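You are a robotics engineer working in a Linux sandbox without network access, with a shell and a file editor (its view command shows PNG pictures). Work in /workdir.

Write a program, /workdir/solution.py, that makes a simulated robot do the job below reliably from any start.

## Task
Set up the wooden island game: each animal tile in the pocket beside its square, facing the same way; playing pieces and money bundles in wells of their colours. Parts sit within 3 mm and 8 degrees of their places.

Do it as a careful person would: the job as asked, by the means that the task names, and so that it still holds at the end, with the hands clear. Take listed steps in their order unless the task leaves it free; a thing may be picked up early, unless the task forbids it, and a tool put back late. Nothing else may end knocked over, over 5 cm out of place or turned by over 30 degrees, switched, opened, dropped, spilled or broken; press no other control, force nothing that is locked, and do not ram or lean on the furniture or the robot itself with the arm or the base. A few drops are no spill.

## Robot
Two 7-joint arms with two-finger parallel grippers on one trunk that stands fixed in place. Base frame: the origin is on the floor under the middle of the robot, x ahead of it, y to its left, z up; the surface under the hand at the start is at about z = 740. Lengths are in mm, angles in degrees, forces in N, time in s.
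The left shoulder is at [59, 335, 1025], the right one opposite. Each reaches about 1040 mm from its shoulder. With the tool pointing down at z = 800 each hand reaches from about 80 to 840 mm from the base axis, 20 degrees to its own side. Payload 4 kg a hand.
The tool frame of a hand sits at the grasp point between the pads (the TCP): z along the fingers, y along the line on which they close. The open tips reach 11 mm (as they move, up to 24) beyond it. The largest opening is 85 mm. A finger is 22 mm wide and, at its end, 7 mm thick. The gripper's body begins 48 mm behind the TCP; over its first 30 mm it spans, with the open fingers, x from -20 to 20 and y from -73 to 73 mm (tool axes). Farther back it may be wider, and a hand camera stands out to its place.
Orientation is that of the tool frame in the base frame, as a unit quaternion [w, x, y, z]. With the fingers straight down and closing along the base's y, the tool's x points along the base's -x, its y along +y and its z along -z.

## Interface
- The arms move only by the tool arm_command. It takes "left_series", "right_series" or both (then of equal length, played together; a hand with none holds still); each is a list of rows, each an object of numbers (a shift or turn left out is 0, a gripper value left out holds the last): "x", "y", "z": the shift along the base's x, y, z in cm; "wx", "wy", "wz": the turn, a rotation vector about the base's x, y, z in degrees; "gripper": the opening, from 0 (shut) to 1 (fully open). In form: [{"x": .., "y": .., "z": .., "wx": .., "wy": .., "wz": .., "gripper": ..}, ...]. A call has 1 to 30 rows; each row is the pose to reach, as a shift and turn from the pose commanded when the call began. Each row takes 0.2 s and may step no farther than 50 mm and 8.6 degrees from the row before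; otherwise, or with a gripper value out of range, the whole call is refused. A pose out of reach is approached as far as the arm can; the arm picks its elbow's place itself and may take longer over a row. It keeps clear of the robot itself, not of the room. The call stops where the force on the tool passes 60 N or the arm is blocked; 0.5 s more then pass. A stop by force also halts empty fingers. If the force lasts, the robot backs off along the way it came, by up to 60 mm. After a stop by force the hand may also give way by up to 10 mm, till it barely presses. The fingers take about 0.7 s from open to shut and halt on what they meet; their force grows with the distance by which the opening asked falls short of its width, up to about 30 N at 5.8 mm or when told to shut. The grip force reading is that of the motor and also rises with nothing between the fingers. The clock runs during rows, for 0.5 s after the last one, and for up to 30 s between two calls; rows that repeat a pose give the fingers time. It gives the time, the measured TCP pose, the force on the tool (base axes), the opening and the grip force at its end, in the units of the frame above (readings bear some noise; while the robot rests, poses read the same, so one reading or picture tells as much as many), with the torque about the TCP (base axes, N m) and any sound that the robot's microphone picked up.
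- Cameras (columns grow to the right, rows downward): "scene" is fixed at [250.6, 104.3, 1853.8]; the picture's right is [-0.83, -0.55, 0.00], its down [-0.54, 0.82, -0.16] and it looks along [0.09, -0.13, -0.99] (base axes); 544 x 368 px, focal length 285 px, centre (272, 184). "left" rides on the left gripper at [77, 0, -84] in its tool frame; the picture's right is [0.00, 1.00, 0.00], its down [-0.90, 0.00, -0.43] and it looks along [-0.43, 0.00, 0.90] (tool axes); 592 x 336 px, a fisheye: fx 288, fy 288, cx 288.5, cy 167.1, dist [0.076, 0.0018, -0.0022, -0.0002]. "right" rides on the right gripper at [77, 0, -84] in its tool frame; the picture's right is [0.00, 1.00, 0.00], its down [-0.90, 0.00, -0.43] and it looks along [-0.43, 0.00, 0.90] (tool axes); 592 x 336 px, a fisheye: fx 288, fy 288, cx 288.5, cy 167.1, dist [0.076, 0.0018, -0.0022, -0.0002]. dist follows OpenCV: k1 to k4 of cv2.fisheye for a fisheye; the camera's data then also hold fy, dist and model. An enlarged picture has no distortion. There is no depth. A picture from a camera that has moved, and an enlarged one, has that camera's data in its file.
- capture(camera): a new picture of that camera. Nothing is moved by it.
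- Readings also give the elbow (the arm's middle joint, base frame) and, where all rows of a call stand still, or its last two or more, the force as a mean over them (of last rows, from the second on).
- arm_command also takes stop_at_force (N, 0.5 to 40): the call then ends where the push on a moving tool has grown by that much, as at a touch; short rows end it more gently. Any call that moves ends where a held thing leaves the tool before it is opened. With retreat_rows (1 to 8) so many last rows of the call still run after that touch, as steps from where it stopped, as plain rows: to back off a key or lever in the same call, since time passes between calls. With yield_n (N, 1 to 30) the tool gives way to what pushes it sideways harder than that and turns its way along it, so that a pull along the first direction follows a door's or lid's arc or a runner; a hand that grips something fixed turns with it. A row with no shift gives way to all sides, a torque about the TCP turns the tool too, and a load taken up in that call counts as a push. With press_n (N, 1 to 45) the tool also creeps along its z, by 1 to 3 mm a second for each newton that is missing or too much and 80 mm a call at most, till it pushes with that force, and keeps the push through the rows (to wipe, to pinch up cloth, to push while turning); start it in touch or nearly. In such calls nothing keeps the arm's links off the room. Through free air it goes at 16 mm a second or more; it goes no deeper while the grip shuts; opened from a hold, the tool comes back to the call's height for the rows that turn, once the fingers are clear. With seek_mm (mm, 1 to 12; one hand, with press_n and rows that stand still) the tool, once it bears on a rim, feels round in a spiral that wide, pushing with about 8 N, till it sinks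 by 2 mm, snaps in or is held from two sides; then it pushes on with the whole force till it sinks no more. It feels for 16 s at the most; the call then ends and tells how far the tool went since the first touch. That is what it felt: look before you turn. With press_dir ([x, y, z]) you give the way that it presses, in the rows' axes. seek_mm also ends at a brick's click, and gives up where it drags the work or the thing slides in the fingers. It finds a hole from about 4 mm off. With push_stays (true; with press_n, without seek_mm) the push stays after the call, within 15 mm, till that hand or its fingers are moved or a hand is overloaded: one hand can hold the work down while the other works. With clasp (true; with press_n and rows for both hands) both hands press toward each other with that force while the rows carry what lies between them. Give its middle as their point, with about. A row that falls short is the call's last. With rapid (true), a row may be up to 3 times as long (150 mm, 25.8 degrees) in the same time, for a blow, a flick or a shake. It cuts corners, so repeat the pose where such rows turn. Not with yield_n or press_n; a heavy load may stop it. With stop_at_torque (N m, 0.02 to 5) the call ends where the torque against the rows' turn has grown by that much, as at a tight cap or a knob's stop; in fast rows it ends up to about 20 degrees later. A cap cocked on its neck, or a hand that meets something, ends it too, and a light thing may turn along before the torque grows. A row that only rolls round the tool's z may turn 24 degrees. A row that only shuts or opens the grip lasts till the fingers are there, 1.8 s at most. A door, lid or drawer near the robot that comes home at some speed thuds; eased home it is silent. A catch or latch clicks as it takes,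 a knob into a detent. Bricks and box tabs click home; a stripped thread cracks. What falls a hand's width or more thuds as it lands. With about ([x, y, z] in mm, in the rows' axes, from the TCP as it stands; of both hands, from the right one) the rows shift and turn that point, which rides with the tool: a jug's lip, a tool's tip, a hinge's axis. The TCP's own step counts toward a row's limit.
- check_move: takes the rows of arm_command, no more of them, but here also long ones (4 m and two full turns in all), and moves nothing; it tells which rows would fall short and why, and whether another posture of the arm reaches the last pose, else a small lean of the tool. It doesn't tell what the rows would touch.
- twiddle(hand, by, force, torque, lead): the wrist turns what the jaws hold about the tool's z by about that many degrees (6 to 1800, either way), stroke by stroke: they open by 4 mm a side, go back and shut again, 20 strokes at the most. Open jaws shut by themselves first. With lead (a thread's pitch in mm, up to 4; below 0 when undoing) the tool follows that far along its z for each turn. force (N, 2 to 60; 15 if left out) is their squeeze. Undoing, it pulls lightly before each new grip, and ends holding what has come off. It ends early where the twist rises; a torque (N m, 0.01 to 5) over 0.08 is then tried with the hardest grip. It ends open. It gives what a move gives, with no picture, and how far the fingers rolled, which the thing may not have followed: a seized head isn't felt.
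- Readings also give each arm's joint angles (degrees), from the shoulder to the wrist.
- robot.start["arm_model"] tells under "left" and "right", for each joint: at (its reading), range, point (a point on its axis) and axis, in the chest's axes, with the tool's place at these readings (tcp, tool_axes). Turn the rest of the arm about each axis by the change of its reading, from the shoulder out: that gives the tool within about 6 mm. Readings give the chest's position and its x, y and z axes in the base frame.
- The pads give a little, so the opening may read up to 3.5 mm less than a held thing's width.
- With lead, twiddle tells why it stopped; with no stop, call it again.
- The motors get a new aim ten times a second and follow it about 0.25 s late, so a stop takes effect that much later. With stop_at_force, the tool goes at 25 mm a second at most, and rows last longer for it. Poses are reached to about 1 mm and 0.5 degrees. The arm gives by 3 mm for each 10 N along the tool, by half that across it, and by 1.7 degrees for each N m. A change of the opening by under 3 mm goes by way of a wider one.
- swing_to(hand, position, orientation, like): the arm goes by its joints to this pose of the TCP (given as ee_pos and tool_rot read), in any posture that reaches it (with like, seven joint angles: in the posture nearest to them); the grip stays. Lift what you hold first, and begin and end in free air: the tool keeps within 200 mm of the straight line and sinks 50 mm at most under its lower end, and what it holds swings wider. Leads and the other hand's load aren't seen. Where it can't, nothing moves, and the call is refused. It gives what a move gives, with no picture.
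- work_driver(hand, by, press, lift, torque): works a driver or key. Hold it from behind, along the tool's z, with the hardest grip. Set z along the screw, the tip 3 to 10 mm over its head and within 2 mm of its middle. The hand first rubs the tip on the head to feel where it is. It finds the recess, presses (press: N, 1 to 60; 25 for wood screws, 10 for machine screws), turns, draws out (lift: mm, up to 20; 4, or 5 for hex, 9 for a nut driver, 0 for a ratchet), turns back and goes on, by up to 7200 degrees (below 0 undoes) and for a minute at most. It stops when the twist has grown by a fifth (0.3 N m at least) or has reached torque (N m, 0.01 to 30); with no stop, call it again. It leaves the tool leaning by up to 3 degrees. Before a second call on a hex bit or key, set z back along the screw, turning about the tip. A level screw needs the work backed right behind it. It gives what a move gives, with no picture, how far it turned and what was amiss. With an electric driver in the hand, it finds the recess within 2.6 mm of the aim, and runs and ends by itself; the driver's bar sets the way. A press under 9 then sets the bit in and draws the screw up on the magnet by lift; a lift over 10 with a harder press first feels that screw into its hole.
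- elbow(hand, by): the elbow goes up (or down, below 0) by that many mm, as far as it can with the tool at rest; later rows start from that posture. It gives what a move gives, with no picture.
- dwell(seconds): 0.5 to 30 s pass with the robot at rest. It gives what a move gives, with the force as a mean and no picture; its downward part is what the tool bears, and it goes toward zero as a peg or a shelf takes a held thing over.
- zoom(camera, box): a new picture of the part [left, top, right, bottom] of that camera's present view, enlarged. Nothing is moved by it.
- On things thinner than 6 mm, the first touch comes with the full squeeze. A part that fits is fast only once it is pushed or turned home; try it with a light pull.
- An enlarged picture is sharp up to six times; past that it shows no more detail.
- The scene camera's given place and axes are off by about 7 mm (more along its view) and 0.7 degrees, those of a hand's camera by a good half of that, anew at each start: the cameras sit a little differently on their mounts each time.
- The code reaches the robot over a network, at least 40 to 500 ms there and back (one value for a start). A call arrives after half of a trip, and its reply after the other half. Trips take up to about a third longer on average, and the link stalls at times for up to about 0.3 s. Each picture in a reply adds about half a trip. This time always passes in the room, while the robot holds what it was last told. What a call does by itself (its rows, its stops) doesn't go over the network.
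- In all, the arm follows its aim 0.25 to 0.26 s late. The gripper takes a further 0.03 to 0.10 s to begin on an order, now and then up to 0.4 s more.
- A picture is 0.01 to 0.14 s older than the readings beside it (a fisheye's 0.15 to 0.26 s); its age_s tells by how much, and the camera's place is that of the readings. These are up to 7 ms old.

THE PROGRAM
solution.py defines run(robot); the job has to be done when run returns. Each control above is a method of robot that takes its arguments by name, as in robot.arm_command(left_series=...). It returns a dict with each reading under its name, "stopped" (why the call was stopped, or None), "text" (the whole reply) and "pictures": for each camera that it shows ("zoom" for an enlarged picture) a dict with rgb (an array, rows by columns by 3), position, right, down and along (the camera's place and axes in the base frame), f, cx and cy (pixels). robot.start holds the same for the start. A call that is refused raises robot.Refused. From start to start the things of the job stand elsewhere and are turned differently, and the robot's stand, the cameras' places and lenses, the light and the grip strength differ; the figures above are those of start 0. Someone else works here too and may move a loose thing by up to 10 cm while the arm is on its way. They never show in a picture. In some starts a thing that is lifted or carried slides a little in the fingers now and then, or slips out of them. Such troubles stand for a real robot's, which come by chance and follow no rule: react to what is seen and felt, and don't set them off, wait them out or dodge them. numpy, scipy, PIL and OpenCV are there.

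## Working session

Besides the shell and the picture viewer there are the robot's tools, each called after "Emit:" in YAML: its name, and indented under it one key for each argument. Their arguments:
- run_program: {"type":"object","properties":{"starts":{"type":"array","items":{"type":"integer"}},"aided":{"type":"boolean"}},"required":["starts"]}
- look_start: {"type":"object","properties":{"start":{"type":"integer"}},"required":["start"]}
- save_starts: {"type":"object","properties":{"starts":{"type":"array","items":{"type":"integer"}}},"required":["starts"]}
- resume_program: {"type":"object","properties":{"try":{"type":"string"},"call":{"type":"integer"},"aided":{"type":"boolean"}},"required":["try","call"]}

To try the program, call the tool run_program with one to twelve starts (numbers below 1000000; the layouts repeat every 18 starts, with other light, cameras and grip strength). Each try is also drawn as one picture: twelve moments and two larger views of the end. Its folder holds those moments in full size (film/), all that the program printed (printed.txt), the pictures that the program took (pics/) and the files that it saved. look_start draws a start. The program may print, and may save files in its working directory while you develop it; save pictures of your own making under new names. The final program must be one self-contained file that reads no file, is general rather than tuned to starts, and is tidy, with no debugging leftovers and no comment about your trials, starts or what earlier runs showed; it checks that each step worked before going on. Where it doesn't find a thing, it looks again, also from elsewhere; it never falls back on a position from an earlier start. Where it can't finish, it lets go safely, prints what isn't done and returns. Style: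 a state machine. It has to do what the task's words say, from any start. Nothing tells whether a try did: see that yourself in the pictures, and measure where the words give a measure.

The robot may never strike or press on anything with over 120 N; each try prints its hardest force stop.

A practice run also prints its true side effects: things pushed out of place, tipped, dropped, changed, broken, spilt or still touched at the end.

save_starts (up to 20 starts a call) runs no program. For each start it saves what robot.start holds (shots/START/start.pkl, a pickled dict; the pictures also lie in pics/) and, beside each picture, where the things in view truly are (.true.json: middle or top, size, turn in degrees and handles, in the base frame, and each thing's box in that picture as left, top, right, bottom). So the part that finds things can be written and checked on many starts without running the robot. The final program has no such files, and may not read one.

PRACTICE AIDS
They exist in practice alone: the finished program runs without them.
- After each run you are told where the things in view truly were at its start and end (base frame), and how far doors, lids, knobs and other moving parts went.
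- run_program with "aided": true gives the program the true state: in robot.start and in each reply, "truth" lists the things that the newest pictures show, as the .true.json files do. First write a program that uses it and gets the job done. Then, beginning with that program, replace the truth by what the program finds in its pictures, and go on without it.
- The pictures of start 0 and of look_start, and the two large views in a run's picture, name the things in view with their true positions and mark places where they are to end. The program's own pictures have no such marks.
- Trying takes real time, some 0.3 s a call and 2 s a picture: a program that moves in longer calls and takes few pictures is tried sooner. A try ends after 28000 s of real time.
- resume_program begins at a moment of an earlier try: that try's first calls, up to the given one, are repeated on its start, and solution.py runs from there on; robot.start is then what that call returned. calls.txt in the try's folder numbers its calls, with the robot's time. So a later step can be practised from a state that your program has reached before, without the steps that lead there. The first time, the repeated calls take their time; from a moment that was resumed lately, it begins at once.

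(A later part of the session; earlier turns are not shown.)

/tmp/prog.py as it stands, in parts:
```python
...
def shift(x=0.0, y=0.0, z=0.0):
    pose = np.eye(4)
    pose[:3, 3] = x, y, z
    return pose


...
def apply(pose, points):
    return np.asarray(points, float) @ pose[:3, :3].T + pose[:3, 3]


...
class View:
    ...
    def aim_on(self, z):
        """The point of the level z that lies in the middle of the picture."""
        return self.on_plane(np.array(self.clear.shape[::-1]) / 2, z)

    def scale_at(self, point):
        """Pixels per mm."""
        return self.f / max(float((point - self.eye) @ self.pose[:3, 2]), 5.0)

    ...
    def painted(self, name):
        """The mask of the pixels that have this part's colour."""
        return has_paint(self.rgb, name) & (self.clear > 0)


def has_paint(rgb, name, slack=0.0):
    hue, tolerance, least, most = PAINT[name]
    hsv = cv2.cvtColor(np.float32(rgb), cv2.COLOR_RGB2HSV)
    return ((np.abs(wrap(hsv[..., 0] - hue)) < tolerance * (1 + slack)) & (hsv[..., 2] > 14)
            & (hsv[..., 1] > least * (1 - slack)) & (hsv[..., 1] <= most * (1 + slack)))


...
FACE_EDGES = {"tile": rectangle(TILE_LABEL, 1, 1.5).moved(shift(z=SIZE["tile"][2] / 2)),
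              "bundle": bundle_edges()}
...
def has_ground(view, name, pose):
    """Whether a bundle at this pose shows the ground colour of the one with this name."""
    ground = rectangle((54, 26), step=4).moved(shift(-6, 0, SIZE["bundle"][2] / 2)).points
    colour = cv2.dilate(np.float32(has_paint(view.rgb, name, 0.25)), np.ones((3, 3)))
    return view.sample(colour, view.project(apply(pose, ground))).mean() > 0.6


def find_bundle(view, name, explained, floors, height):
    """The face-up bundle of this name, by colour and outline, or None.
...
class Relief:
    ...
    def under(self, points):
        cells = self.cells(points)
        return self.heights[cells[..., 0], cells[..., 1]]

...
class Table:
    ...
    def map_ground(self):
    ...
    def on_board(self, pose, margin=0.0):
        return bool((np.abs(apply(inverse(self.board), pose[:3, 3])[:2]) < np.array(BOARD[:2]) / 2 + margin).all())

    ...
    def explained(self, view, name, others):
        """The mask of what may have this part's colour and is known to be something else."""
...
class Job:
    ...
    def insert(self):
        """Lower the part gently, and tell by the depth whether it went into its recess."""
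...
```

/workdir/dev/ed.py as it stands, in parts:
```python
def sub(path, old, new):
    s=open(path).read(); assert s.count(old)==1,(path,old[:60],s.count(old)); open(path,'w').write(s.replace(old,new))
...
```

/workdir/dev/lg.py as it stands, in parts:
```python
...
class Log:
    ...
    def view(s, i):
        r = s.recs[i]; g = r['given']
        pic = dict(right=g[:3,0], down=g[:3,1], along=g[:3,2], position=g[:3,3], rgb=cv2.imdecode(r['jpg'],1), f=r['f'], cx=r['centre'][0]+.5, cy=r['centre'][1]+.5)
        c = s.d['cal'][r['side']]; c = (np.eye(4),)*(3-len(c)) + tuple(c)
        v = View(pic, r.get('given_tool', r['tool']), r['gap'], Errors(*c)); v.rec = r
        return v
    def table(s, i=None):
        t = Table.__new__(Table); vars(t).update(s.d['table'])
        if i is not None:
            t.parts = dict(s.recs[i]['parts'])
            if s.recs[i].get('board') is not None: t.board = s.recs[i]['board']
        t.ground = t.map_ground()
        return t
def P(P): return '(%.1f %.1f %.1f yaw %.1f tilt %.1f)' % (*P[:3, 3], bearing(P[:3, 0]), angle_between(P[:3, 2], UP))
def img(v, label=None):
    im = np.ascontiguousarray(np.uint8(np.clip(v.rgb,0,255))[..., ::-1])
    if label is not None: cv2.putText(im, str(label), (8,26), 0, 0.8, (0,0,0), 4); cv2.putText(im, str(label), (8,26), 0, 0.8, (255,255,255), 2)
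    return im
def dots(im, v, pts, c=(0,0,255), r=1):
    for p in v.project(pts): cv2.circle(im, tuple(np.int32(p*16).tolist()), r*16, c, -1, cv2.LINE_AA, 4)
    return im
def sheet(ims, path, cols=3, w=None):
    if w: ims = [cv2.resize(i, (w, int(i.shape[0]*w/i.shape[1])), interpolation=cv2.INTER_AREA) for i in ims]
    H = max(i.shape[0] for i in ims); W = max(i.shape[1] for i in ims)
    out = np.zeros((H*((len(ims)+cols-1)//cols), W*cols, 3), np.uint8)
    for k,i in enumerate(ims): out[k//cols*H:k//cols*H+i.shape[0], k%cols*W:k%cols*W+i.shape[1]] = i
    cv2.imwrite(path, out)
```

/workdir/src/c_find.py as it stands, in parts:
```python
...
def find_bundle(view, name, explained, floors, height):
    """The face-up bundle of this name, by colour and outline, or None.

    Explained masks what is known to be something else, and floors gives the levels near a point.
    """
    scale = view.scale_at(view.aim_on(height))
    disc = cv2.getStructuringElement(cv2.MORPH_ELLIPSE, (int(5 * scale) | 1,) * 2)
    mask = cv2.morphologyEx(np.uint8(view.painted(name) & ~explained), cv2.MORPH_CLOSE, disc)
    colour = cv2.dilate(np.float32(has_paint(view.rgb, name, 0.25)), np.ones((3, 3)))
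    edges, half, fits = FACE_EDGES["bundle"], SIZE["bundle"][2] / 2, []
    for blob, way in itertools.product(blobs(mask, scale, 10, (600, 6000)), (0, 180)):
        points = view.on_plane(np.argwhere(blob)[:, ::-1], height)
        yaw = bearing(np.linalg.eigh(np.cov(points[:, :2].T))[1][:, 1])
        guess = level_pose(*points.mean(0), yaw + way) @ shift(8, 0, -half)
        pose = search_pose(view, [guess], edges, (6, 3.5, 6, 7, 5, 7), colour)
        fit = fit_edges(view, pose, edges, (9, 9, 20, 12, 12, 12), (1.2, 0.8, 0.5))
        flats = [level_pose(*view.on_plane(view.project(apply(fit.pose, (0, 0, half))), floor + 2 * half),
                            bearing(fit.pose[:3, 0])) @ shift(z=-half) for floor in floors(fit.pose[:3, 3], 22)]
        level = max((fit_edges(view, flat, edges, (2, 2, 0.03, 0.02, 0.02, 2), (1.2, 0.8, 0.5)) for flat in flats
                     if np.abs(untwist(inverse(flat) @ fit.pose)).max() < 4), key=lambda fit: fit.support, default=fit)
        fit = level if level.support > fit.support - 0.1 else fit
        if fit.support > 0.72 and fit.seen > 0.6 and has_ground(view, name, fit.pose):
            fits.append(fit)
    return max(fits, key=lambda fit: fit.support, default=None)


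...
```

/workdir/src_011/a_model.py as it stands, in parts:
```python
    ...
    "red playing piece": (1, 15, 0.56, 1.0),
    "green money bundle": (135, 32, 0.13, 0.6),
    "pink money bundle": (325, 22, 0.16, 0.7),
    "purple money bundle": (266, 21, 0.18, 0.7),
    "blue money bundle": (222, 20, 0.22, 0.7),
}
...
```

```bash
cd /workdir && cat src/f_job.py
```

```text
# ---------------------------------------------------------------------------------- the job

class GiveUp(Exception):
    """The job cannot go on."""


class Job:
    """The state machine: each state does one step, checks it and returns the next state."""
    TRIES, PROBES, REVIEWS = 10, 10, 3

    def __init__(self, robot):
        self.robot = robot
        self.arms = [Arm(robot, "right"), Arm(robot, "left")]
        self.arm = self.table = self.name = self.move = None
        self.held = None  # the pose of the held part in the tool's frame
        self.views, self.parked, self.done = [], set(), set()
        self.touches = []  # the tool's poses where the held part did not go into its recess
        self.tries = dict.fromkeys(PLACES, 0)
        self.doubts = {name: [] for name in PLACES}
        self.searches = self.reviews = self.detours = 0
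        self.stopping = False

    def run(self):
        state = self.survey
        while state:
            try:
                state = state()
            except (GiveUp, self.robot.Refused) as trouble:
                print("Stopped:", trouble)
                state, self.stopping = None if self.stopping else self.finish, True
        for name in PLACES:
            if name not in self.done:
                print(f"Not done: the {name} was not seen in its place.")

    # Getting about

    @property
    def level(self):
        return self.table.level if self.table else TABLE_GUESS

    @property
    def carried(self):
        return self.arm.pose @ self.held

    def rise(self, arm):
        return arm.aim[2, 3] > self.level + 150 or arm.move(arm.above(arm.aim, self.level + 160))

    def park(self, arm):
        if arm not in self.parked and self.rise(arm):
            side = -arm.mirror[1]
            if any(arm.swing(shift(x, 520 * side, self.level + 280) @ hand_pose(30 * side)) for x in (350, 420)):
                self.parked.add(arm)
        return arm in self.parked

    def way_to(self, arm, end, margin):
        """Rows up, across and down to a pose, no higher than is needed; None if out of reach."""
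        start, points = arm.aim, hand_points(round(arm.gap))
        spin = arm.spin(raised(start, 30), raised(end, 30))
        if spin is None:
            return None
        if self.held is not None:
            points = np.vstack([points, apply(self.held, box_surface(*corners_of(self.name)[[0, -1]], 8.0))])
        if any(name not in self.table.parts for name in names_of("piece")):
            margin += SIZE["piece"][2]
        relief = self.table.relief(but=self.name if self.held is not None else None).widened(10)
        z = margin + max(pose[2, 3] - relief.clearance(pose, points) for pose in [start] + steps(start, end, 12, spin))
        up, over = arm.above(start, z), arm.above(end, z)
        return steps(start, up, 25) + [up] + steps(up, over, 45, spin) + [over] + steps(over, end, 20) + [end]

    def go(self, arm, pose):
        """Bring an empty hand to a pose, with the other one out of the way; tells whether it got there."""
        joints, strain = arm.posture(pose)
        if strain == np.inf or not all(self.park(other) for other in self.arms if other is not arm):
            return False
        self.arm = arm
        self.parked.discard(arm)
        if self.table and np.abs(joints - arm.joints).max() < 30:
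            way = self.way_to(arm, pose, 12)
            if way and arm.follow(way, FULL_GAP):
                return True
        high = arm.above(pose, self.level + 160)
        return (self.rise(arm) and arm.swing(high)
                and (np.allclose(high, pose) and arm.gap > 80 or arm.move(pose, FULL_GAP, rest=1)))

    def look_at(self, point, distance, headings=(0,), pitches=(25, 12, 40, 0), radius=None, arm=None):
        """A view of a point from the first of the viewpoints that an arm gets to, or None."""
        nearest = sorted(self.arms, key=lambda other: flat_distance(other.shoulder, point) - 150 * (other is self.arm))
        for arm in [arm] if arm else nearest:
            for pose in arm.viewpoints(point, distance, headings, pitches)[:3]:
                if self.go(arm, pose):
                    return arm.look(point if radius else None, radius)
        return None

    def sees_part(self, view, harder=True):
        """Note where this view shows parts; tells whether the present one is among them."""
        parts, found = self.table.parts, self.table.find(view, self.name if harder else None)
        for name, fit in found.items():
            near = name not in parts or flat_distance(parts[name][:3, 3], fit.pose[:3, 3]) < 120
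            if name not in self.done and (near or name == self.name or kind_of(name) != "piece"):
                parts[name] = fit.pose
        return self.name in found

    def sees_seated(self, view):
        """Whether the view shows the present part in its seat; if so, it is done."""
        if self.table.seated(view, self.name):
            self.table.parts[self.name] = self.table.seat(self.name)
            self.done.add(self.name)
        return self.name in self.done

    def lost_hold(self):
        return self.arm.gap < self.move.grip.width - SQUEEZE + 2.5

    # The states: taking stock

    def survey(self):
        """Photograph the whole table from above."""
        for arm in self.arms:
            side = -arm.mirror[1]
            for x, y in ((290, 330), (290, 530), (650, 530), (650, 180), (290, 130)):
                pitches = (25, 12, 40) if x > 400 else (18, 12, 0)
                view = self.look_at((x, y * side, self.level), 410, (20 * side * self.searches,), pitches, arm=arm)
                if view:
                    self.views.append((arm, view))
        return self.calibrate

    def calibrate(self):
        """Find the board, and on its print the cameras' places and colour casts."""
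        views = [view for _, view in self.views]
        score, board = spot_board(views, shift(500, 0, self.level + BOARD[2]), (1000, 1300), range(-180, 180, 4))
        cameras = {arm: score > 0.15 and self.sightings(arm, board) for arm in self.arms[::-1]}
        if not all(cameras.values()):
            self.searches += 1
            if self.searches > 2:
                raise GiveUp("the cameras could not be calibrated on the board")
            self.views.clear()
            return self.survey
        results = [calibrate(sightings)[:2] for sightings in cameras.values()]
        board = results[0][1] @ twist(untwist(inverse(results[0][1]) @ results[1][1]) / 2)
        for (arm, sightings), (mount, seen) in zip(cameras.items(), results):
            arm.allow_for(Errors(board @ inverse(seen), mount, white_of(sightings, seen)))
            self.views += [(arm, view) for view, _ in sightings]
        for arm, view in self.views:
            view.correct(arm.errors)
        self.table = Table(board, [view for _, view in self.views])
        return self.take_stock

    def sightings(self, arm, board):
        """Views of the board from several sides that agree with each other, with their fits; or None."""
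        side, sightings = -arm.mirror[1], []
        for heading, pitch, distance in ((-95, 10, 250), (-20, 42, 270), (50, 8, 230), (0, 20, 300), (-60, 30, 300)):
            view = self.look_at(board[:3, 3] + [0, 40 * side, 0], distance,
                                [(heading + more) * side for more in (0, -15, 15)], (pitch, pitch + 8), 260, arm)
            fit = view and fit_board(view, spot_board([view], board, (640, 640), (-3, 0, 3))[1], loose=True)
            if fit:
                sightings.append((view, fit))
            if len(sightings) >= 3 and calibrate(sightings)[2] < 0.7:
                return sightings
        return None

    def take_stock(self):
        """Find the parts in the pictures taken so far."""
        best = {}
        for _, view in self.views:
            for name, fit in self.table.find(view).items():
                merit = fit.support * fit.seen * view.scale_at(fit.pose[:3, 3]) ** 0.2
                if merit > best.get(name, 0.0):
                    best[name], self.table.parts[name] = merit, fit.pose
        self.views.clear()
        return self.choose

    def choose(self):
        """Take the next part: what lies loose on the board, then tiles, pieces and bundles, the nearest first."""
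        def rank(name):
            pose, delay = self.table.parts.get(name), max(self.tries[name] - 3, 0)
            if pose is None:
                return list(SIZE).index(kind_of(name)) + delay, np.inf
            way = flat_distance(pose[:3, 3], self.arm.pose[:3, 3]) + flat_distance(pose[:3, 3], self.arm.shoulder)
            return (-1 if self.table.on_board(pose) else list(SIZE).index(kind_of(name))) + delay, way

        waiting = [name for name in PLACES if name not in self.done and self.tries[name] < self.TRIES]
        if not waiting:
            return self.review
        self.name = min(waiting, key=rank)
        self.tries[self.name] += 1
        return self.approach if self.name in self.table.parts else self.search

    def find_again(self):
        """Look around the place where the part was last known."""
        point = np.r_[self.table.parts.pop(self.name)[:2, 3], self.level + 20]
        for distance, headings in ((230, (heading_of(self.arm.aim), 0, 40, -40)), (290, (70, -70, 110, -110)),
                                   (180, (0, 180, 140, -140))):
            view = self.look_at(point, distance, headings, (12, 25, 0, 40), 0.65 * distance)
            if view and self.sees_part(view):
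                return self.choose
        return self.search

    def search(self):
        """Look over the table for a part that is missing, from new viewpoints each time."""
        self.searches += 1
        middle = self.table.board[:2, 3] + 60 * ring(5)[2 * self.searches % 5]
        headings = np.roll([0, 50, -50], self.searches)
        for index, y in enumerate(np.array([450, 225, 0, -225, -450]) * -self.arm.mirror[1]):
            for x in (-120, 80, 280)[::-1 if index % 2 else 1]:
                view = self.look_at(np.r_[middle + (x, y), self.level], 330, headings)
                if view:
                    self.table.faces = read_squares([view], self.table.board) | self.table.faces
                    if self.sees_part(view):
                        return self.approach
        self.tries[self.name] += 1
        return self.choose

    # The states: moving one part

    def approach(self):
        """Hover over the part, look closely, and settle on the move."""
        table, name = self.table, self.name
        for _ in range(4):
            pose = table.parts[name]
            move = Planner(table, self.arms, name, self.doubts[name]).plan()
            if not move:
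                self.tries[name] = max(self.tries[name], 4)
                return self.find_again
            tool = pose @ move.grip.tool
            hover = raised(tool, 55)
            hover = move.arm.above(hover, hover[2, 3] + 14 - table.relief().widened(8).clearance(hover, hand_points(85)))
            if not self.go(move.arm, hover):
                self.doubts[name].append((move.arm, tool, 10.0))
                continue
            view = move.arm.look(pose[:3, 3], 95)
            if flat_distance(pose[:3, 3], table.seat(name)[:3, 3]) < 15 and self.sees_seated(view):
                return self.choose
            if not self.sees_part(view, harder=False):
                fit = table.track(view, name, pose)
                if not fit:
                    return self.find_again
                table.parts[name] = fit.pose
            self.move = Planner(table, [move.arm], name, self.doubts[name]).plan()
            if self.move and move.arm.hovers_over(table.parts[name] @ self.move.grip.tool):
                return self.grip
        return self.choose

    def grip(self):
        """Go down around the part, close on it and check its width."""
        arm, move, pose = self.arm, self.move, self.table.parts[self.name]
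        tool = pose @ move.grip.tool
        ready, hover = shift(*(size_of(self.name)[2] + 6) * approach_of(tool)) @ tool, arm.aim
        down = arm.move(ready, move.gap, 20, rest=3) and arm.move(arm.allowing(tool), length=4, rest=1, stop_at_force=4)
        if down:
            if np.linalg.norm(arm.pose[:3, 3] - tool[:3, 3]) > 1.2:
                arm.move(arm.allowing(tool), rest=1, stop_at_force=4)
            arm.set_gap(move.grip.width - SQUEEZE)
            if -4.5 < arm.gap - move.grip.width < 2.5:
                self.held, self.touches, self.detours = inverse(arm.pose) @ pose, [], 0
                self.held[1, 3] = 0.0
                return self.carry
        gone = down and self.lost_hold()
        if not gone:
            self.doubts[self.name].append((arm, tool, 1.0))
        arm.set_gap(move.gap)
        arm.follow(steps(arm.aim, ready) + steps(ready, hover))
        return self.find_again if gone else self.choose

    def carry(self):
        """Bring the part to just over its goal."""
        arm = self.arm
        end = raised(self.move.goal @ inverse(self.held), 20)
        way = self.way_to(arm, end, 14)
        if way and arm.can_follow(way):
            arrived = arm.follow(way)
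        else:
            arrived = (self.rise(arm) and not self.lost_hold() and arm.swing(arm.above(end, self.level + 160))
                       and not self.lost_hold() and arm.move(end, length=25, rest=1))
        self.table.parts[self.name] = self.carried
        if self.lost_hold():
            return self.recover
        if arrived:
            return self.align
        self.detours += 1
        return self.carry if self.detours < 2 else self.set_aside

    def align(self):
        """Measure the part in the fingers against the board."""
        table, name = self.table, self.name
        view = self.arm.look(self.carried[:3, 3], 85)
        if self.lost_hold():
            return self.recover
        fit = table.track_held(view, name, self.carried)
        if fit:
            self.held = inverse(self.arm.pose) @ fit.pose
        if self.move.final:
            if not fit and name in table.faces:
                return self.set_aside
            board = table.sight_board(view, solids_of(name, self.carried, 2.0))
            if not board:
                return self.find_board
            self.move.goal = board.pose @ seat_on_board(name)
        if kind_of(name) == "piece":
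            self.move.goal = self.move.goal @ turn(z=untwist(inverse(self.move.goal) @ self.carried)[5])
        return self.insert if self.move.final else self.set_down

    def find_board(self):
        """The board does not show where it was: look for it from higher up."""
        arm, table = self.arm, self.table
        self.detours += 1
        if self.detours > 3 or not arm.move(arm.above(arm.aim, self.level + 130 + 40 * self.detours)):
            return self.recover if self.lost_hold() else self.set_aside
        before = table.board
        if table.sight_board(arm.look(table.board[:3, 3], 300), solids_of(self.name, self.carried, 2.0), afar=True):
            self.move.goal = table.board @ inverse(before) @ self.move.goal
            return self.carry
        return self.find_board

    def insert(self):
        """Lower the part gently, and tell by the depth whether it went into its recess."""
        arm, goal = self.arm, self.move.goal
        offsets = [(tool @ self.held - goal)[:3, 3] for tool in self.touches]
        rim = max([RECESS] + [offset[2] for offset in offsets])
        probe = next_probe([offset[:2] for offset in offsets if offset[2] > rim - RECESS / 2])
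        over = shift(*probe, rim + 5) @ goal @ inverse(self.held)
        if not arm.swing(over, keep_posture=True) and not arm.move(over, length=10, rest=2):
            return self.recover if self.lost_hold() else self.set_aside
        arm.move(raised(arm.aim, -RECESS - 11), length=1.0, stop_at_force=3)
        self.table.parts[self.name] = self.carried
        if self.lost_hold():
            return self.recover
        if self.carried[2, 3] - goal[2, 3] < rim - RECESS / 2:
            return self.release
        self.touches.append(arm.pose)
        arm.move(raised(arm.aim, 12), length=6, rest=1)
        return self.align if len(self.touches) < self.PROBES else self.set_aside

    def set_aside(self):
        """The part cannot go to its goal as it is held: choose a free spot, or else what lies below."""
        self.move.final = False
        self.doubts[self.name].append((self.arm, self.arm.pose, 1.0))
        move = self.detours < 6 and Planner(self.table, [self.arm], self.name, []).aside(self.move, self.carried)
        self.detours += 3
        if move:
            self.move = move
            return self.carry
        return self.put_below

    def put_below(self):
        """Make what lies right below the part its goal."""
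        drop = self.table.relief(but=self.name).clearance(self.carried, corners_of(self.name))
        self.move.goal, self.move.final = raised(self.carried, -drop), False
        return self.set_down

    def set_down(self):
        """Lower the part until it rests."""
        arm = self.arm
        end = self.move.goal @ inverse(self.held)
        if arm.move(raised(end, 8), length=20, rest=1):
            arm.move(arm.allowing(raised(end, -12)), length=1.0, stop_at_force=2.5)
        self.tries[self.name] -= 0.5
        return self.release

    def release(self):
        """Let go and draw back."""
        arm = self.arm
        self.table.parts[self.name], self.held = self.move.goal, None
        arm.set_gap(self.move.grip.width + 2 * LET_GO)
        arm.move(raised(arm.aim, size_of(self.name)[2] + 8), length=10)
        if self.stopping:
            return self.finish
        return self.inspect if self.move.final else self.choose

    def inspect(self):
        """See that the part sits in its recess."""
        self.arm.move(raised(self.arm.aim, 18), FULL_GAP, 6)
        self.sees_seated(self.arm.look(self.table.seat(self.name)[:3, 3], 80))
        return self.choose

    def recover(self):
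        """The part has left the fingers: lift and open them, then look where it went."""
        self.table.parts[self.name], self.held = self.carried, None
        self.arm.move(self.arm.above(self.arm.aim, self.level + 110))
        self.arm.set_gap(FULL_GAP)
        return self.find_again

    # The states: the end

    def review(self):
        """Look over the board once more; a part that is not seen in its seat is taken up again."""
        table, unseen = self.table, set(self.done)
        self.reviews += 1
        side = -self.arm.mirror[1]
        for name in sorted(unseen, key=lambda name: -side * table.seat(name)[1, 3]):
            for distance, headings in ((185, (0, 40, -40)), (150, (90, -90)), (150, (-40, 40, 0))):
                view = name in unseen and self.look_at(table.seat(name)[:3, 3], distance, headings, (0, 12, 25), 0.65 * distance)
                if view and (table.sight_board(view) or table.sight_board(view, afar=True)):
                    unseen -= {other for other in unseen if view.shows(apply(table.seat(other), corners_of(other))) > 0.99
                               and table.seated(view, other)}
        self.done -= unseen
        for name in unseen:
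            self.tries[name] = min(self.tries[name], 3)
        return self.choose if unseen and self.reviews < self.REVIEWS else self.finish

    def finish(self):
        """Put down what is held and take the hands clear."""
        self.stopping = True
        if self.held is not None:
            return self.put_below
        for arm in self.arms:
            self.park(arm)
        return None


def run(robot):
    Job(robot).run()
```

```bash
cd /workdir && cat dev/shim.py dev/lg.py dev/e7.py dev/ed.py mk.sh
```

```text
# ======== development shim (never in the final file)
import pickle as _pk, time as _tm, traceback as _tb
np.set_printoptions(precision=2, suppress=True, linewidth=200)
_L = dict(views=[], t=0.0, truth={}, job=None, t0=_tm.time(), n=0)
_CAP = 1700
def _p(*a): print('%6.1f' % _L['t'], *a)
def _v(a): return '[' + ' '.join('%.1f' % x for x in a) + ']'
class _Robot:
    def __init__(s, r): s.r = r; s.start = r.start; s.Refused = r.Refused; s._truth(r.start)
    def _truth(s, rep):
        t = rep.get('truth')
        if t:
            if isinstance(t, dict): t = t.get('things', [x for v in t.values() if isinstance(v, list) for x in v])
            for x in t:
                if isinstance(x, dict) and 'name' in x: _L['truth'][x['name']] = x
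    def __getattr__(s, k):
        def f(**kw):
            _L['n'] += 1
            if _L['t'] > _CAP and not _L['job'].stopping: raise GiveUp('dev time cap')
            try: rep = getattr(s.r, k)(**kw)
            except s.Refused as e:
                _p('   REFUSED', k, e); raise
            _L['t'] = rep.get('time', _L['t']); s._truth(rep)
            if k == 'check_move' and 'short' in rep['text']: _p('   CHECK', rep['text'][:300])
            if rep.get('stopped') and 'as much as was asked' not in rep['stopped']: _p('   STOP #%d' % _L['n'], k, rep['stopped'][:200])
            extra = [l for l in rep['text'].split('\n') if not l.startswith(('time', 'left', 'right', 'chest', 'stopped'))] if k in ('arm_command', 'swing_to', 'dwell') else []
            if extra: _p('   TEXT', extra)
            return rep
        return f
def _pose(P): return '(%.1f %.1f %.1f yaw %.1f tilt %.1f)' % (*P[:3, 3], bearing(P[:3, 0]), angle_between(P[:3, 2], UP))
def _wrap(cls, name, after=None, before=None):
    old = getattr(cls, name)
    def f(self, *a, **k):
        if before: before(self, *a, **k)
        r = old(self, *a, **k)
        if after: after(r, self, *a, **k)
        return r
    f.__name__ = name
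    setattr(cls, name, f)
for _n in [n for n in vars(Job) if n in 'survey calibrate take_stock search approach find_again grip carry align insert set_down release recover review finish inspect find_board set_aside put_below'.split()]:
    _wrap(Job, _n, before=lambda j, n=_n: _p(n.upper(), j.name, 'try', j.tries.get(j.name), '#%d' % _L['n'], 'real %.0f' % (_tm.time() - _L['t0'])))
_wrap(Job, 'take_stock', after=lambda r, j: _p('   STOCK missing', [n for n in PLACES if n not in j.table.parts], 'bad', [(n, _err(n, p)) for n, p in j.table.parts.items() if n in _L['truth'] and np.linalg.norm(p[:3, 3] - _L['truth'][n]['centre']) > 7]))
def _look(v, arm, *a, **k):
    j = _L['job']; v.index = len(_L['views'])
    _L['views'].append(dict(side=arm.side, jpg=cv2.imencode('.png', v.raw)[1], given=v.given, f=v.f, centre=v.centre, tool=v.tool, given_tool=v.given_tool, gap=v.gap, board=j.table and j.table.board,
                            name=j.name, held=j.held, parts=dict(j.table.parts) if j.table else {}, truth=dict(_L['truth']), done=set(j.done)))
    _p('   view', v.index, arm.side, 'f %.0f' % v.f, 'j', _v(arm.joints))
_wrap(Arm, 'look', after=_look)
def _err(n, P):
    t = _L['truth'].get(n)
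    return '' if not t else 'err %s' % _v(P[:3, 3] - t['centre'])
_wrap(Table, 'find', after=lambda r, *a, **k: [_p('   found', n, _pose(f.pose), '%.2f %.2f' % (f.support, f.seen), _err(n, f.pose)) for n, f in r.items()])
for _n in ('track', 'track_held'): _wrap(Table, _n, after=lambda f, t, v, n, g, *a, **k: _p('   track', n, *((_pose(f.pose), _v(untwist(inverse(g) @ f.pose)), '%.2f %.2f' % (f.support, f.seen), _err(n, f.pose)) if f else ['NONE'])))
_wrap(Table, 'seated', after=lambda r, t, v, n, *a, **k: _p('   SEATED' if r else '   NOT SEATED', n, _err(n, t.seat(n))))
_wrap(Table, '__init__', after=lambda r, t, *a: _p('   board', _pose(t.board), 'trays', [_pose(p) for p in t.trays], 'bins', [_pose(p) for p in t.bins], len(t.faces), [(_v(untwist(a.errors.mount)), a.errors.white) for a in _L['job'].arms]))
def _plan(m, pl, *a):
    _p('   plan', *((m.arm.side, 'head %.0f pitch %.0f' % (heading_of(m.grip.tool), np.degrees(np.arcsin(m.grip.tool[2, 0]))), _v(m.grip.tool[:3, 3]), 'w', float(m.grip.width), 'gap', float(m.gap), 'cost %.1f' % m.cost, 'final' if m.final else 'RELAY ' + _pose(m.goal)) if m else ['NONE']), '%.1fs' % (_tm.time() - pl.t0))
for _n in ('plan', 'aside'): _wrap(Planner, _n, before=lambda pl, *a: setattr(pl, 't0', _tm.time()), after=_plan)
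_wrap(Arm, 'follow', after=lambda r, arm, poses, gap=None, **k: _p('   rows', len(poses), r, 'guard' if k else '', 'off', _v(arm.pose[:3, 3] - poses[-1][:3, 3]), 'gap', arm.gap, 'F', _v(arm.force)))
_wrap(Arm, 'swing', after=lambda r, arm, pose, *a, **k: _p('   swing', r, arm.side, _v(pose[:3, 3]), 'off', _v(arm.pose[:3, 3] - pose[:3, 3])))
def _ins(r, j):
    if j.held is not None: _p('   IN' if r.__name__ == 'release' else '   MISS', j.name, _v(untwist(inverse(j.move.goal) @ (j.carried if r.__name__ == 'release' or not j.touches else j.touches[-1] @ j.held))))
_wrap(Job, 'insert', after=_ins)
_fb = fit_board
def fit_board(view, guess, loose=False):
    f = _fb(view, guess, loose); _p('   boardfit', *((_pose(f.pose), '%.2f %.2f' % (f.support, f.firmness), len(f.matches[0])) if f else ['NONE'])); return f
_cal = calibrate
def calibrate(*s):
    r = _cal(*s); _p('   cal', _v(untwist(r[0])), _pose(r[1]), '%.2f' % r[2]); return r
def run(robot):
    j = _L['job'] = Job(_Robot(robot))
    try: j.run()
    except Exception: print('CRASH', _tb.format_exc())
    t = j.table
    _pk.dump(dict(views=_L['views'], cal={a.side: (a.errors.base, a.errors.mount, a.errors.white) for a in j.arms}, table=t and {k: v for k, v in vars(t).items() if k != 'ground'}), open('log.pkl', 'wb'))
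    _p('END done', len(j.done), 'tries', {k: v for k, v in j.tries.items() if v != 1}, 'real %.0f' % (_tm.time() - _L['t0']))
import sys, pickle, subprocess, os, types
import numpy as np, cv2
np.set_printoptions(precision=2, suppress=True, linewidth=200)
src = ''.join(open('/workdir/src/'+f).read() for f in sorted(os.listdir('/workdir/src')) if f.endswith('.py'))
open('/tmp/prog.py','w').write(src)
sys.path.insert(0,'/tmp')
from prog import *
import prog
class Log:
    def __init__(s, run):
        import glob
        s.dir = glob.glob('/workdir/runs/%03d_*' % run)[0] if isinstance(run,int) else run
        s.d = pickle.load(open(s.dir+'/log.pkl','rb')); s.recs = s.d['views']
    def view(s, i):
        r = s.recs[i]; g = r['given']
        pic = dict(right=g[:3,0], down=g[:3,1], along=g[:3,2], position=g[:3,3], rgb=cv2.imdecode(r['jpg'],1), f=r['f'], cx=r['centre'][0]+.5, cy=r['centre'][1]+.5)
        c = s.d['cal'][r['side']]; c = (np.eye(4),)*(3-len(c)) + tuple(c)
        v = View(pic, r.get('given_tool', r['tool']), r['gap'], Errors(*c)); v.rec = r
        return v
    def table(s, i=None):
        t = Table.__new__(Table); vars(t).update(s.d['table'])
        if i is not None:
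            t.parts = dict(s.recs[i]['parts'])
            if s.recs[i].get('board') is not None: t.board = s.recs[i]['board']
        t.ground = t.map_ground()
        return t
def P(P): return '(%.1f %.1f %.1f yaw %.1f tilt %.1f)' % (*P[:3, 3], bearing(P[:3, 0]), angle_between(P[:3, 2], UP))
def img(v, label=None):
    im = np.ascontiguousarray(np.uint8(np.clip(v.rgb,0,255))[..., ::-1])
    if label is not None: cv2.putText(im, str(label), (8,26), 0, 0.8, (0,0,0), 4); cv2.putText(im, str(label), (8,26), 0, 0.8, (255,255,255), 2)
    return im
def dots(im, v, pts, c=(0,0,255), r=1):
    for p in v.project(pts): cv2.circle(im, tuple(np.int32(p*16).tolist()), r*16, c, -1, cv2.LINE_AA, 4)
    return im
def sheet(ims, path, cols=3, w=None):
    if w: ims = [cv2.resize(i, (w, int(i.shape[0]*w/i.shape[1])), interpolation=cv2.INTER_AREA) for i in ims]
    H = max(i.shape[0] for i in ims); W = max(i.shape[1] for i in ims)
    out = np.zeros((H*((len(ims)+cols-1)//cols), W*cols, 3), np.uint8)
    for k,i in enumerate(ims): out[k//cols*H:k//cols*H+i.shape[0], k%cols*W:k%cols*W+i.shape[1]] = i
    cv2.imwrite(path, out)
import sys; sys.path.insert(0,'/workdir/dev')
from lg import *
import multiprocessing as mp, time, collections
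cv2.setNumThreads(1)
def one(run):
    L=Log('runs/'+run); out=[]
    n=next(i for i,r in enumerate(L.recs) if r['board'] is not None)
    T=L.table(n)
    T.bins=[T.board@shift(234.5,y*507,32) for y in (-1,1)]; T.ground=T.map_ground()
    first={}
    for r in L.recs:
        for k,p in r['parts'].items(): first.setdefault(k,p)
    moved=set()
    for i,r in enumerate(L.recs):
        if r['held'] is not None: moved.add(r['name']); continue
        v=L.view(i)
        height = min(float(T.ground.under(v.aim_on(T.level))) / 2 + T.level / 2 + 17, T.level + 25)
        others={o:p for o,p in r['parts'].items() if T.on_board(p)}
        for name in names_of('bundle'):
            pose=first.get(name) if name not in moved else shift(410,425,757) if run=='011_start8' and name[:4]=='blue' else None
            if pose is None or v.shows(apply(pose,corners_of(name,2)))<.99: continue
            f=find_bundle(v,name,T.explained(v,name,others),T.floors,height+3)
            e=f and (f.pose-pose)[:3,3].round(1)
            res='miss' if not f else 'hit' if np.abs(e).max()<8 and abs(wrap(bearing(f.pose[:3,0])-bearing(pose[:3,0])))<8 else 'false'
            out.append((res,run,i,name,round(v.scale_at(pose[:3,3]),1),f and round(f.support,2),e))
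    return out
if __name__=='__main__':
    t=time.time()
    runs=sys.argv[1:] or ['011_start%d'%s for s in (3,6,7,8,10,13,15,16)]
    with mp.Pool(2) as p: res=sum(p.map(one,runs,1),[])
    for name in names_of('bundle'): print(name,collections.Counter(r[0] for r in res if r[3]==name))
    for r in res:
        if r[0]!='hit' or r[5]<.9: print(*r)
    print(time.time()-t)
def sub(path, old, new):
    s=open(path).read(); assert s.count(old)==1,(path,old[:60],s.count(old)); open(path,'w').write(s.replace(old,new))
def between(path, a, b, new):
    s=open(path).read(); i=s.index(a); j=s.index(b,i) if b else len(s); open(path,'w').write(s[:i]+new+s[j:])
A,B,C,D,E,F=['/workdir/src/'+n for n in 'a_model.py b_vision.py c_find.py d_arm.py e_plan.py f_job.py'.split()]
S='/workdir/dev/shim.py'
#!/bin/sh
# usage: mk.sh [extra dev files]
cd /workdir; cat src/a_model.py src/b_vision.py src/c_find.py src/d_arm.py src/e_plan.py src/f_job.py "$@" > solution.py; python3 -c "import solution"; rm -rf __pycache__
```

```bash
cd /workdir && cp -r src src_012pre && PYTHONPATH=dev python3 - <<'E'
from ed import *
sub(A,'''    "green money bundle": (135, 32, 0.13, 0.6),
    "pink money bundle": (325, 22, 0.16, 0.7),
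    "purple money bundle": (266, 21, 0.18, 0.7),
    "blue money bundle": (222, 20, 0.22, 0.7),''','''    "green money bundle": (145, 36, 0.12, 0.6),
    "pink money bundle": (312, 36, 0.13, 0.7),
    "purple money bundle": (257, 17, 0.16, 0.7),
    "blue money bundle": (222, 14, 0.18, 0.7),''')
sub(C,'''    mask = cv2.morphologyEx(np.uint8(view.painted(name) & ~explained), cv2.MORPH_CLOSE, disc)
    colour = cv2.dilate(np.float32(has_paint(view.rgb, name, 0.25)), np.ones((3, 3)))
    edges, half''','''    chroma = np.ptp(view.rgb, axis=2) * (view.painted(name) & ~explained)
    strongest = cv2.dilate(cv2.blur(chroma, disc.shape), np.ones((int(40 * scale),) * 2))
    mask = cv2.morphologyEx(np.uint8(chroma > 0.45 * strongest), cv2.MORPH_CLOSE, disc)
    colour = cv2.dilate(np.float32(has_paint(view.rgb, name, 0.25)), np.ones((3, 3)))
    edges, half''')
E
OMP_NUM_THREADS=1 python3 dev/e7.py
```

```text
green money bundle Counter({'hit': 38, 'miss': 3, 'false': 2})
pink money bundle Counter({'hit': 25, 'miss': 3})
purple money bundle Counter({'hit': 36, 'miss': 1})
blue money bundle Counter({'hit': 40, 'miss': 2})
hit 011_start3 70 blue money bundle 2.9 0.87 [ 0.1 -0.8  4.2]
hit 011_start6 5 pink money bundle 1.0 0.85 [-0.7  2.3  4.3]
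miss 011_start6 60 blue money bundle 1.5 None None
hit 011_start6 92 purple money bundle 2.8 0.85 [ 0.1  0.8 -0. ]
miss 011_start7 64 pink money bundle 1.3 None None
miss 011_start8 48 pink money bundle 1.8 None None
miss 011_start8 64 green money bundle 1.3 None None
miss 011_start8 84 green money bundle 2.8 None None
hit 011_start10 62 pink money bundle 2.8 0.88 [-0.3  0.  -0. ]
hit 011_start10 69 green money bundle 3.2 0.88 [ 0.3 -0.1 -0. ]
false 011_start13 65 green money bundle 3.0 0.92 [-8.2 58.3 -0. ]
false 011_start13 66 green money bundle 2.7 0.95 [-8.6 57.9 -0. ]
miss 011_start15 79 pink money bundle 1.9 None None
miss 011_start15 96 blue money bundle 1.5 None None
hit 011_start15 102 green money bundle 3.0 0.87 [ 1.5 -0.8 -0. ]
miss 011_start16 64 green money bundle 2.1 None None
miss 011_start16 64 purple money bundle 1.1 None None
hit 011_start16 127 pink money bundle 2.9 0.89 [-0.6  0.3  0.7]
129.54953789710999
```

```bash
cd /workdir && cat > dev/t1.py <<'E'
import sys; sys.path.insert(0,'/workdir/dev')
from lg import *
ims=[]
for run,i,name in [(8,64,'green'),(8,84,'green'),(16,64,'green'),(7,64,'pink'),(8,48,'pink'),(15,79,'pink'),(6,60,'blue'),(15,96,'blue')]:
    name+=' money bundle'
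    L=Log('runs/011_start%d'%run); n=next(k for k,r in enumerate(L.recs) if r['board'] is not None); T=L.table(n)
    T.bins=[T.board@shift(234.5,y*507,32) for y in (-1,1)]; T.ground=T.map_ground()
    v=L.view(i); r=L.recs[i]
    others={o:p for o,p in r['parts'].items() if T.on_board(p)}
    ex=T.explained(v,name,others)
    scale=v.scale_at(v.aim_on(758))
    disc = cv2.getStructuringElement(cv2.MORPH_ELLIPSE, (int(5 * scale) | 1,) * 2)
    chroma = np.ptp(v.rgb, axis=2) * (v.painted(name) & ~ex)
    strongest = cv2.dilate(cv2.blur(chroma, disc.shape), np.ones((int(40 * scale),) * 2))
    m=chroma>0.45*strongest
    im=img(v,'%d %d %s'%(run,i,name)); o=im.copy(); o[chroma>0]=(0,255,255); o[m]=(0,0,255)
    ims+=[im,o]
sheet(ims,'pics/s1.png',4,400)
E
python3 dev/t1.py
```

```text
(no output)
```

View /workdir/pics/s1.png

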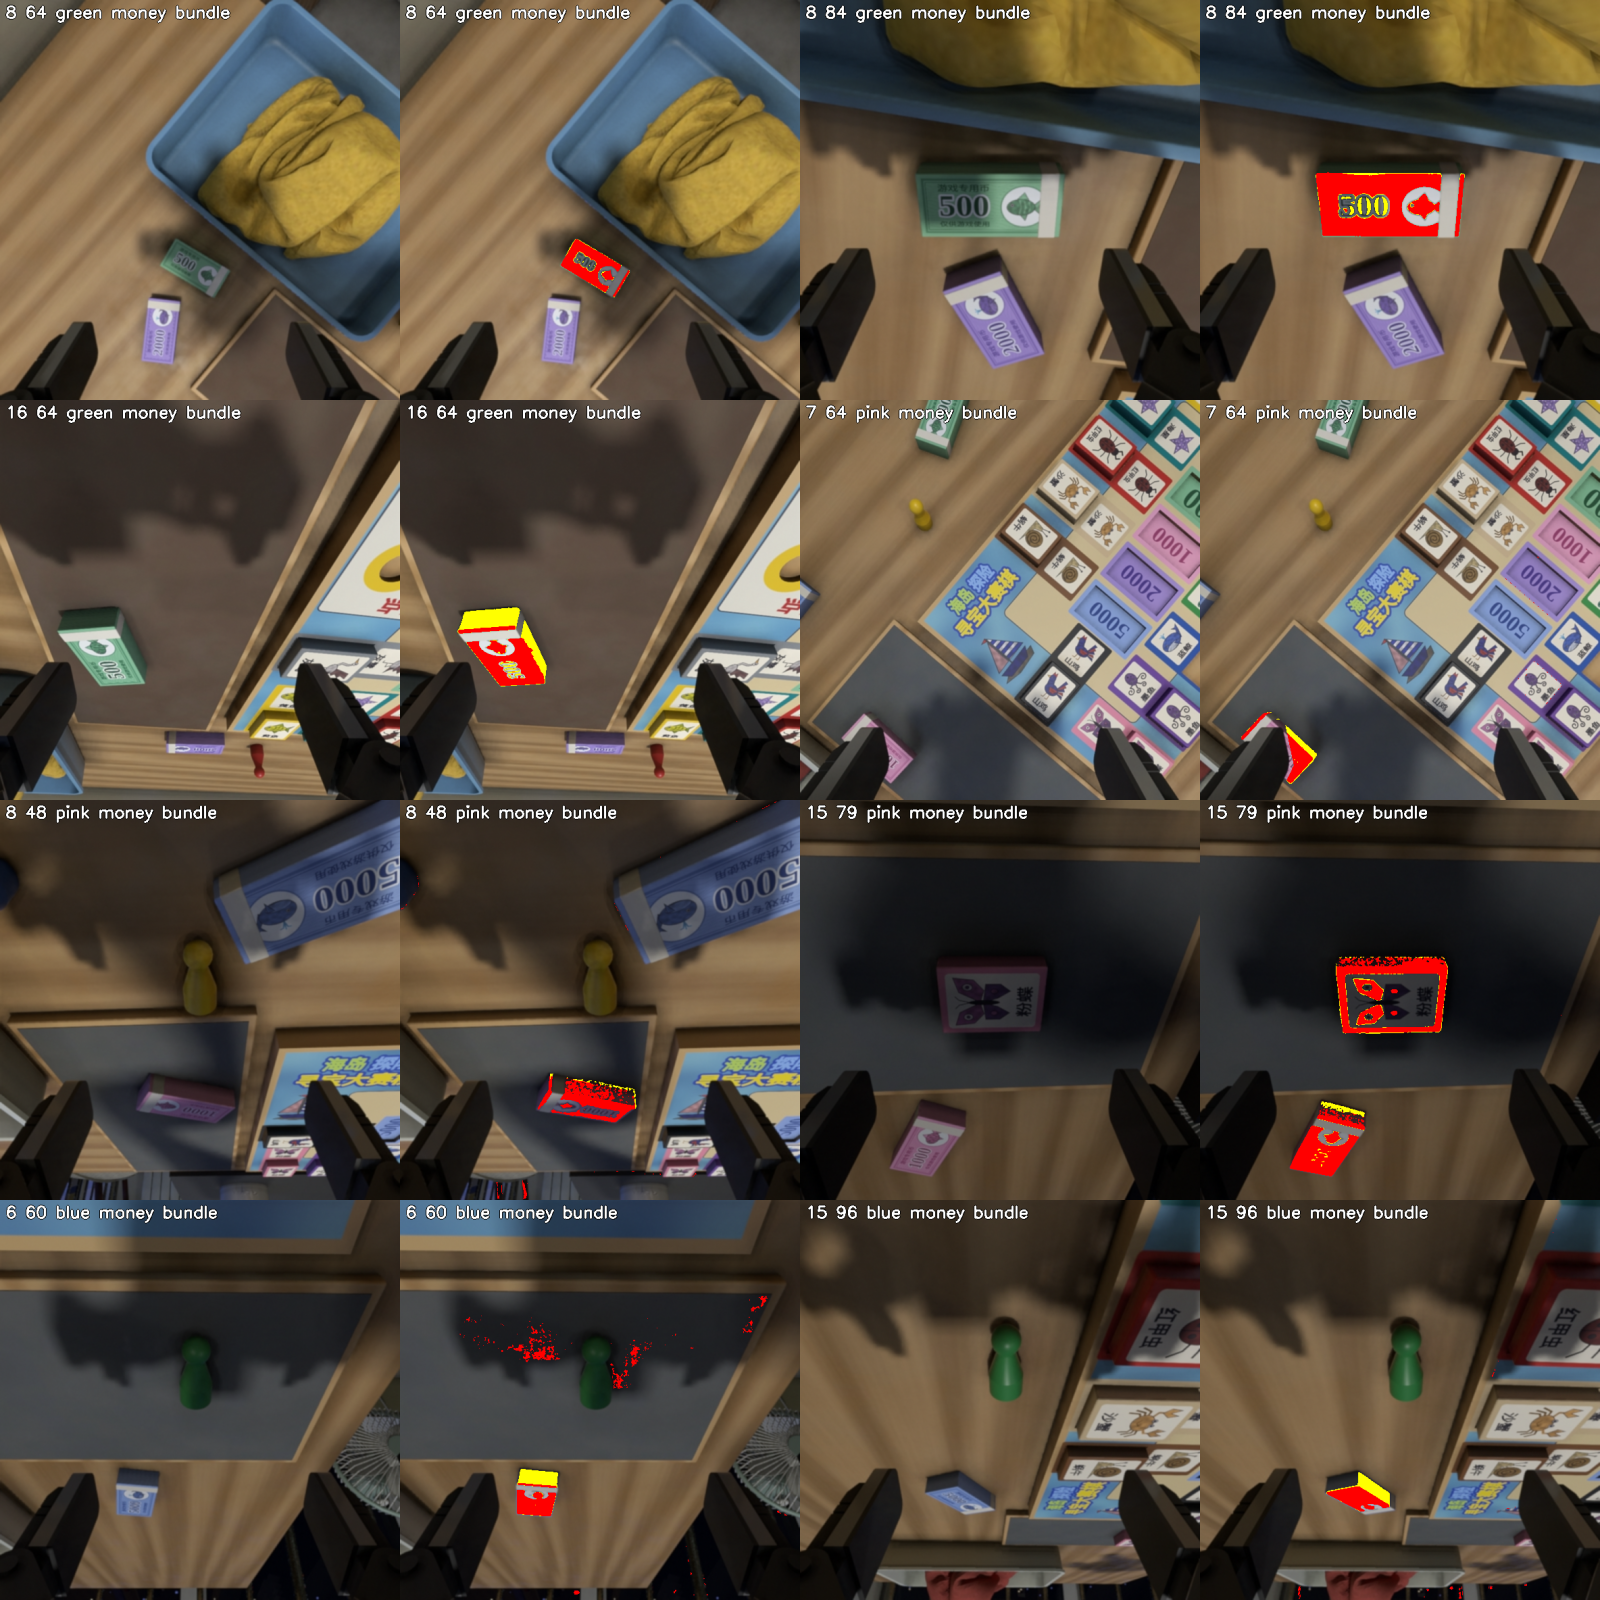

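```bash
cd /workdir && cat > dev/t2.py <<'E'
import sys; sys.path.insert(0,'/workdir/dev')
from lg import *
ims=[]
ofe=prog.fit_edges; osp=prog.search_pose
for run,i,name in [(8,64,'green'),(8,84,'green'),(16,64,'green'),(15,79,'pink')]:
    name+=' money bundle'
    L=Log('runs/011_start%d'%run); n=next(k for k,r in enumerate(L.recs) if r['board'] is not None); T=L.table(n)
    T.bins=[T.board@shift(234.5,y*507,32) for y in (-1,1)]; T.ground=T.map_ground()
    v=L.view(i); r=L.recs[i]
    others={o:p for o,p in r['parts'].items() if T.on_board(p)}
    ex=T.explained(v,name,others)
    im=img(v,'%d %d'%(run,i))
    print(run,i,P(r['parts'][name]))
    def fe(*a,**k):
        f=ofe(*a,**k); print('   fit',P(f.pose),'%.2f %.2f'%(f.support,f.seen),prog.has_ground(v,name,f.pose)); return f
    def sp(view,g,*a,**k):
        p=osp(view,g,*a,**k); print(' guess',P(g[0]),'->',P(p)); dots(im,v,apply(p,FACE_EDGES['bundle'].points),(0,0,255) if len(ims)%2 else (255,0,0)); return p
    prog.fit_edges=fe; prog.search_pose=sp
    height = min(float(T.ground.under(v.aim_on(T.level))) / 2 + T.level / 2 + 17, T.level + 25)
    f=prog.find_bundle(v,name,ex,T.floors,height+3)
    ims.append(im)
sheet(ims,'pics/s1.png',2,600)
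E
python3 dev/t2.py
```

```text
8 64 (685.0 -229.7 745.9 yaw -170.2 tilt 18.5)
8 84 (684.2 -226.8 748.0 yaw -170.7 tilt 0.0)
16 64 (428.4 -217.2 755.6 yaw -164.0 tilt 0.4)
15 79 (385.9 463.1 747.8 yaw -115.4 tilt 0.0)
```

```bash
cd /workdir && PYTHONPATH=dev python3 - <<'E'
from ed import *
sub(C,'''    mask = cv2.morphologyEx(np.uint8(chroma > 0.45 * strongest), cv2.MORPH_CLOSE, disc)
''','''    mask = cv2.morphologyEx(np.uint8(chroma > 0.45 * strongest), cv2.MORPH_CLOSE, disc)
    cv2.drawContours(mask, cv2.findContours(mask, cv2.RETR_EXTERNAL, cv2.CHAIN_APPROX_SIMPLE)[0], -1, 1, -1)
''')
E
python3 dev/t2.py; OMP_NUM_THREADS=1 python3 dev/e7.py
```

```text
8 64 (685.0 -229.7 745.9 yaw -170.2 tilt 18.5)
 guess (688.6 -226.5 760.0 yaw -166.6 tilt 0.0) -> (684.6 -227.2 747.8 yaw -170.1 tilt 10.7)
   fit (684.5 -226.5 748.0 yaw -170.7 tilt 2.8) 0.97 1.00 True
   fit (684.3 -226.3 748.0 yaw -170.7 tilt 0.0) 0.99 1.00 True
 guess (704.2 -222.8 760.0 yaw 13.4 tilt 0.0) -> (685.6 -224.7 748.9 yaw 9.4 tilt 8.0)
   fit (686.8 -226.0 748.8 yaw 9.3 tilt 3.0) 0.70 1.00 True
   fit (687.0 -225.8 748.0 yaw 9.3 tilt 0.0) 0.69 1.00 True
8 84 (684.2 -226.8 748.0 yaw -170.7 tilt 0.0)
 guess (685.5 -229.4 752.0 yaw -171.8 tilt 0.0) -> (684.9 -225.9 747.0 yaw -170.5 tilt 1.2)
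   fit (684.7 -226.2 747.4 yaw -170.6 tilt 0.7) 0.94 1.00 True
   fit (684.8 -226.4 748.0 yaw -170.7 tilt 0.0) 0.76 1.00 True
 guess (701.4 -227.2 752.0 yaw 8.2 tilt 0.0) -> (683.6 -224.9 743.1 yaw 8.1 tilt 6.0)
   fit (683.6 -225.2 742.5 yaw 9.1 tilt 3.8) 0.60 1.00 True
16 64 (428.4 -217.2 755.6 yaw -164.0 tilt 0.4)
15 79 (385.9 463.1 747.8 yaw -115.4 tilt 0.0)
 guess (328.1 319.4 756.3 yaw -179.5 tilt 0.0) -> (343.2 325.7 745.2 yaw 178.3 tilt 12.8)
   fit (343.5 326.0 745.6 yaw 179.3 tilt 15.9) 0.30 1.00 False
 guess (344.1 319.6 756.3 yaw 0.5 tilt 0.0) -> (327.4 318.6 745.0 yaw -0.9 tilt 11.1)
   fit (326.6 317.2 747.6 yaw -0.8 tilt 11.3) 0.36 1.00 False
 guess (384.1 451.0 756.3 yaw 66.6 tilt 0.0) -> (387.4 469.7 744.2 yaw 63.3 tilt 3.0)
   fit (386.3 464.5 747.9 yaw 64.0 tilt 1.8) 0.62 1.00 True
   fit (385.6 463.2 747.8 yaw 64.6 tilt 0.0) 0.61 1.00 True
 guess (377.7 436.3 756.3 yaw -113.4 tilt 0.0) -> (384.3 457.1 752.0 yaw -115.2 tilt 1.2)
   fit (385.8 463.8 747.8 yaw -115.4 tilt 0.2) 0.85 1.00 True
   fit (385.8 463.7 747.8 yaw -115.4 tilt 0.0) 0.87 1.00 True
green money bundle Counter({'hit': 40, 'false': 2, 'miss': 1})
pink money bundle Counter({'hit': 26, 'miss': 2})
purple money bundle Counter({'hit': 36, 'miss': 1})
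blue money bundle Counter({'hit': 40, 'miss': 2})
hit 011_start3 70 blue money bundle 2.9 0.88 [ 0.1 -0.8  4.2]
hit 011_start6 5 pink money bundle 1.0 0.85 [-0.7  2.3  4.3]
miss 011_start6 60 blue money bundle 1.5 None None
hit 011_start6 92 purple money bundle 2.8 0.85 [ 0.1  0.8 -0. ]
miss 011_start7 64 pink money bundle 1.3 None None
miss 011_start8 48 pink money bundle 1.8 None None
hit 011_start10 62 pink money bundle 2.8 0.88 [-0.3  0.  -0. ]
hit 011_start10 69 green money bundle 3.2 0.88 [ 0.3 -0.1 -0. ]
false 011_start13 65 green money bundle 3.0 0.92 [-8.2 58.3 -0. ]
false 011_start13 66 green money bundle 2.7 0.95 [-8.6 57.9 -0. ]
hit 011_start15 79 pink money bundle 1.9 0.87 [-0.1  0.5 -0. ]
miss 011_start15 96 blue money bundle 1.5 None None
miss 011_start16 64 green money bundle 2.1 None None
miss 011_start16 64 purple money bundle 1.1 None None
hit 011_start16 127 pink money bundle 2.9 0.89 [-0.6  0.3  0.7]
145.00214338302612
```

```bash
cd /workdir && ./mk.sh dev/shim.py && cp -r src src_012
```

```text
(no output)
```

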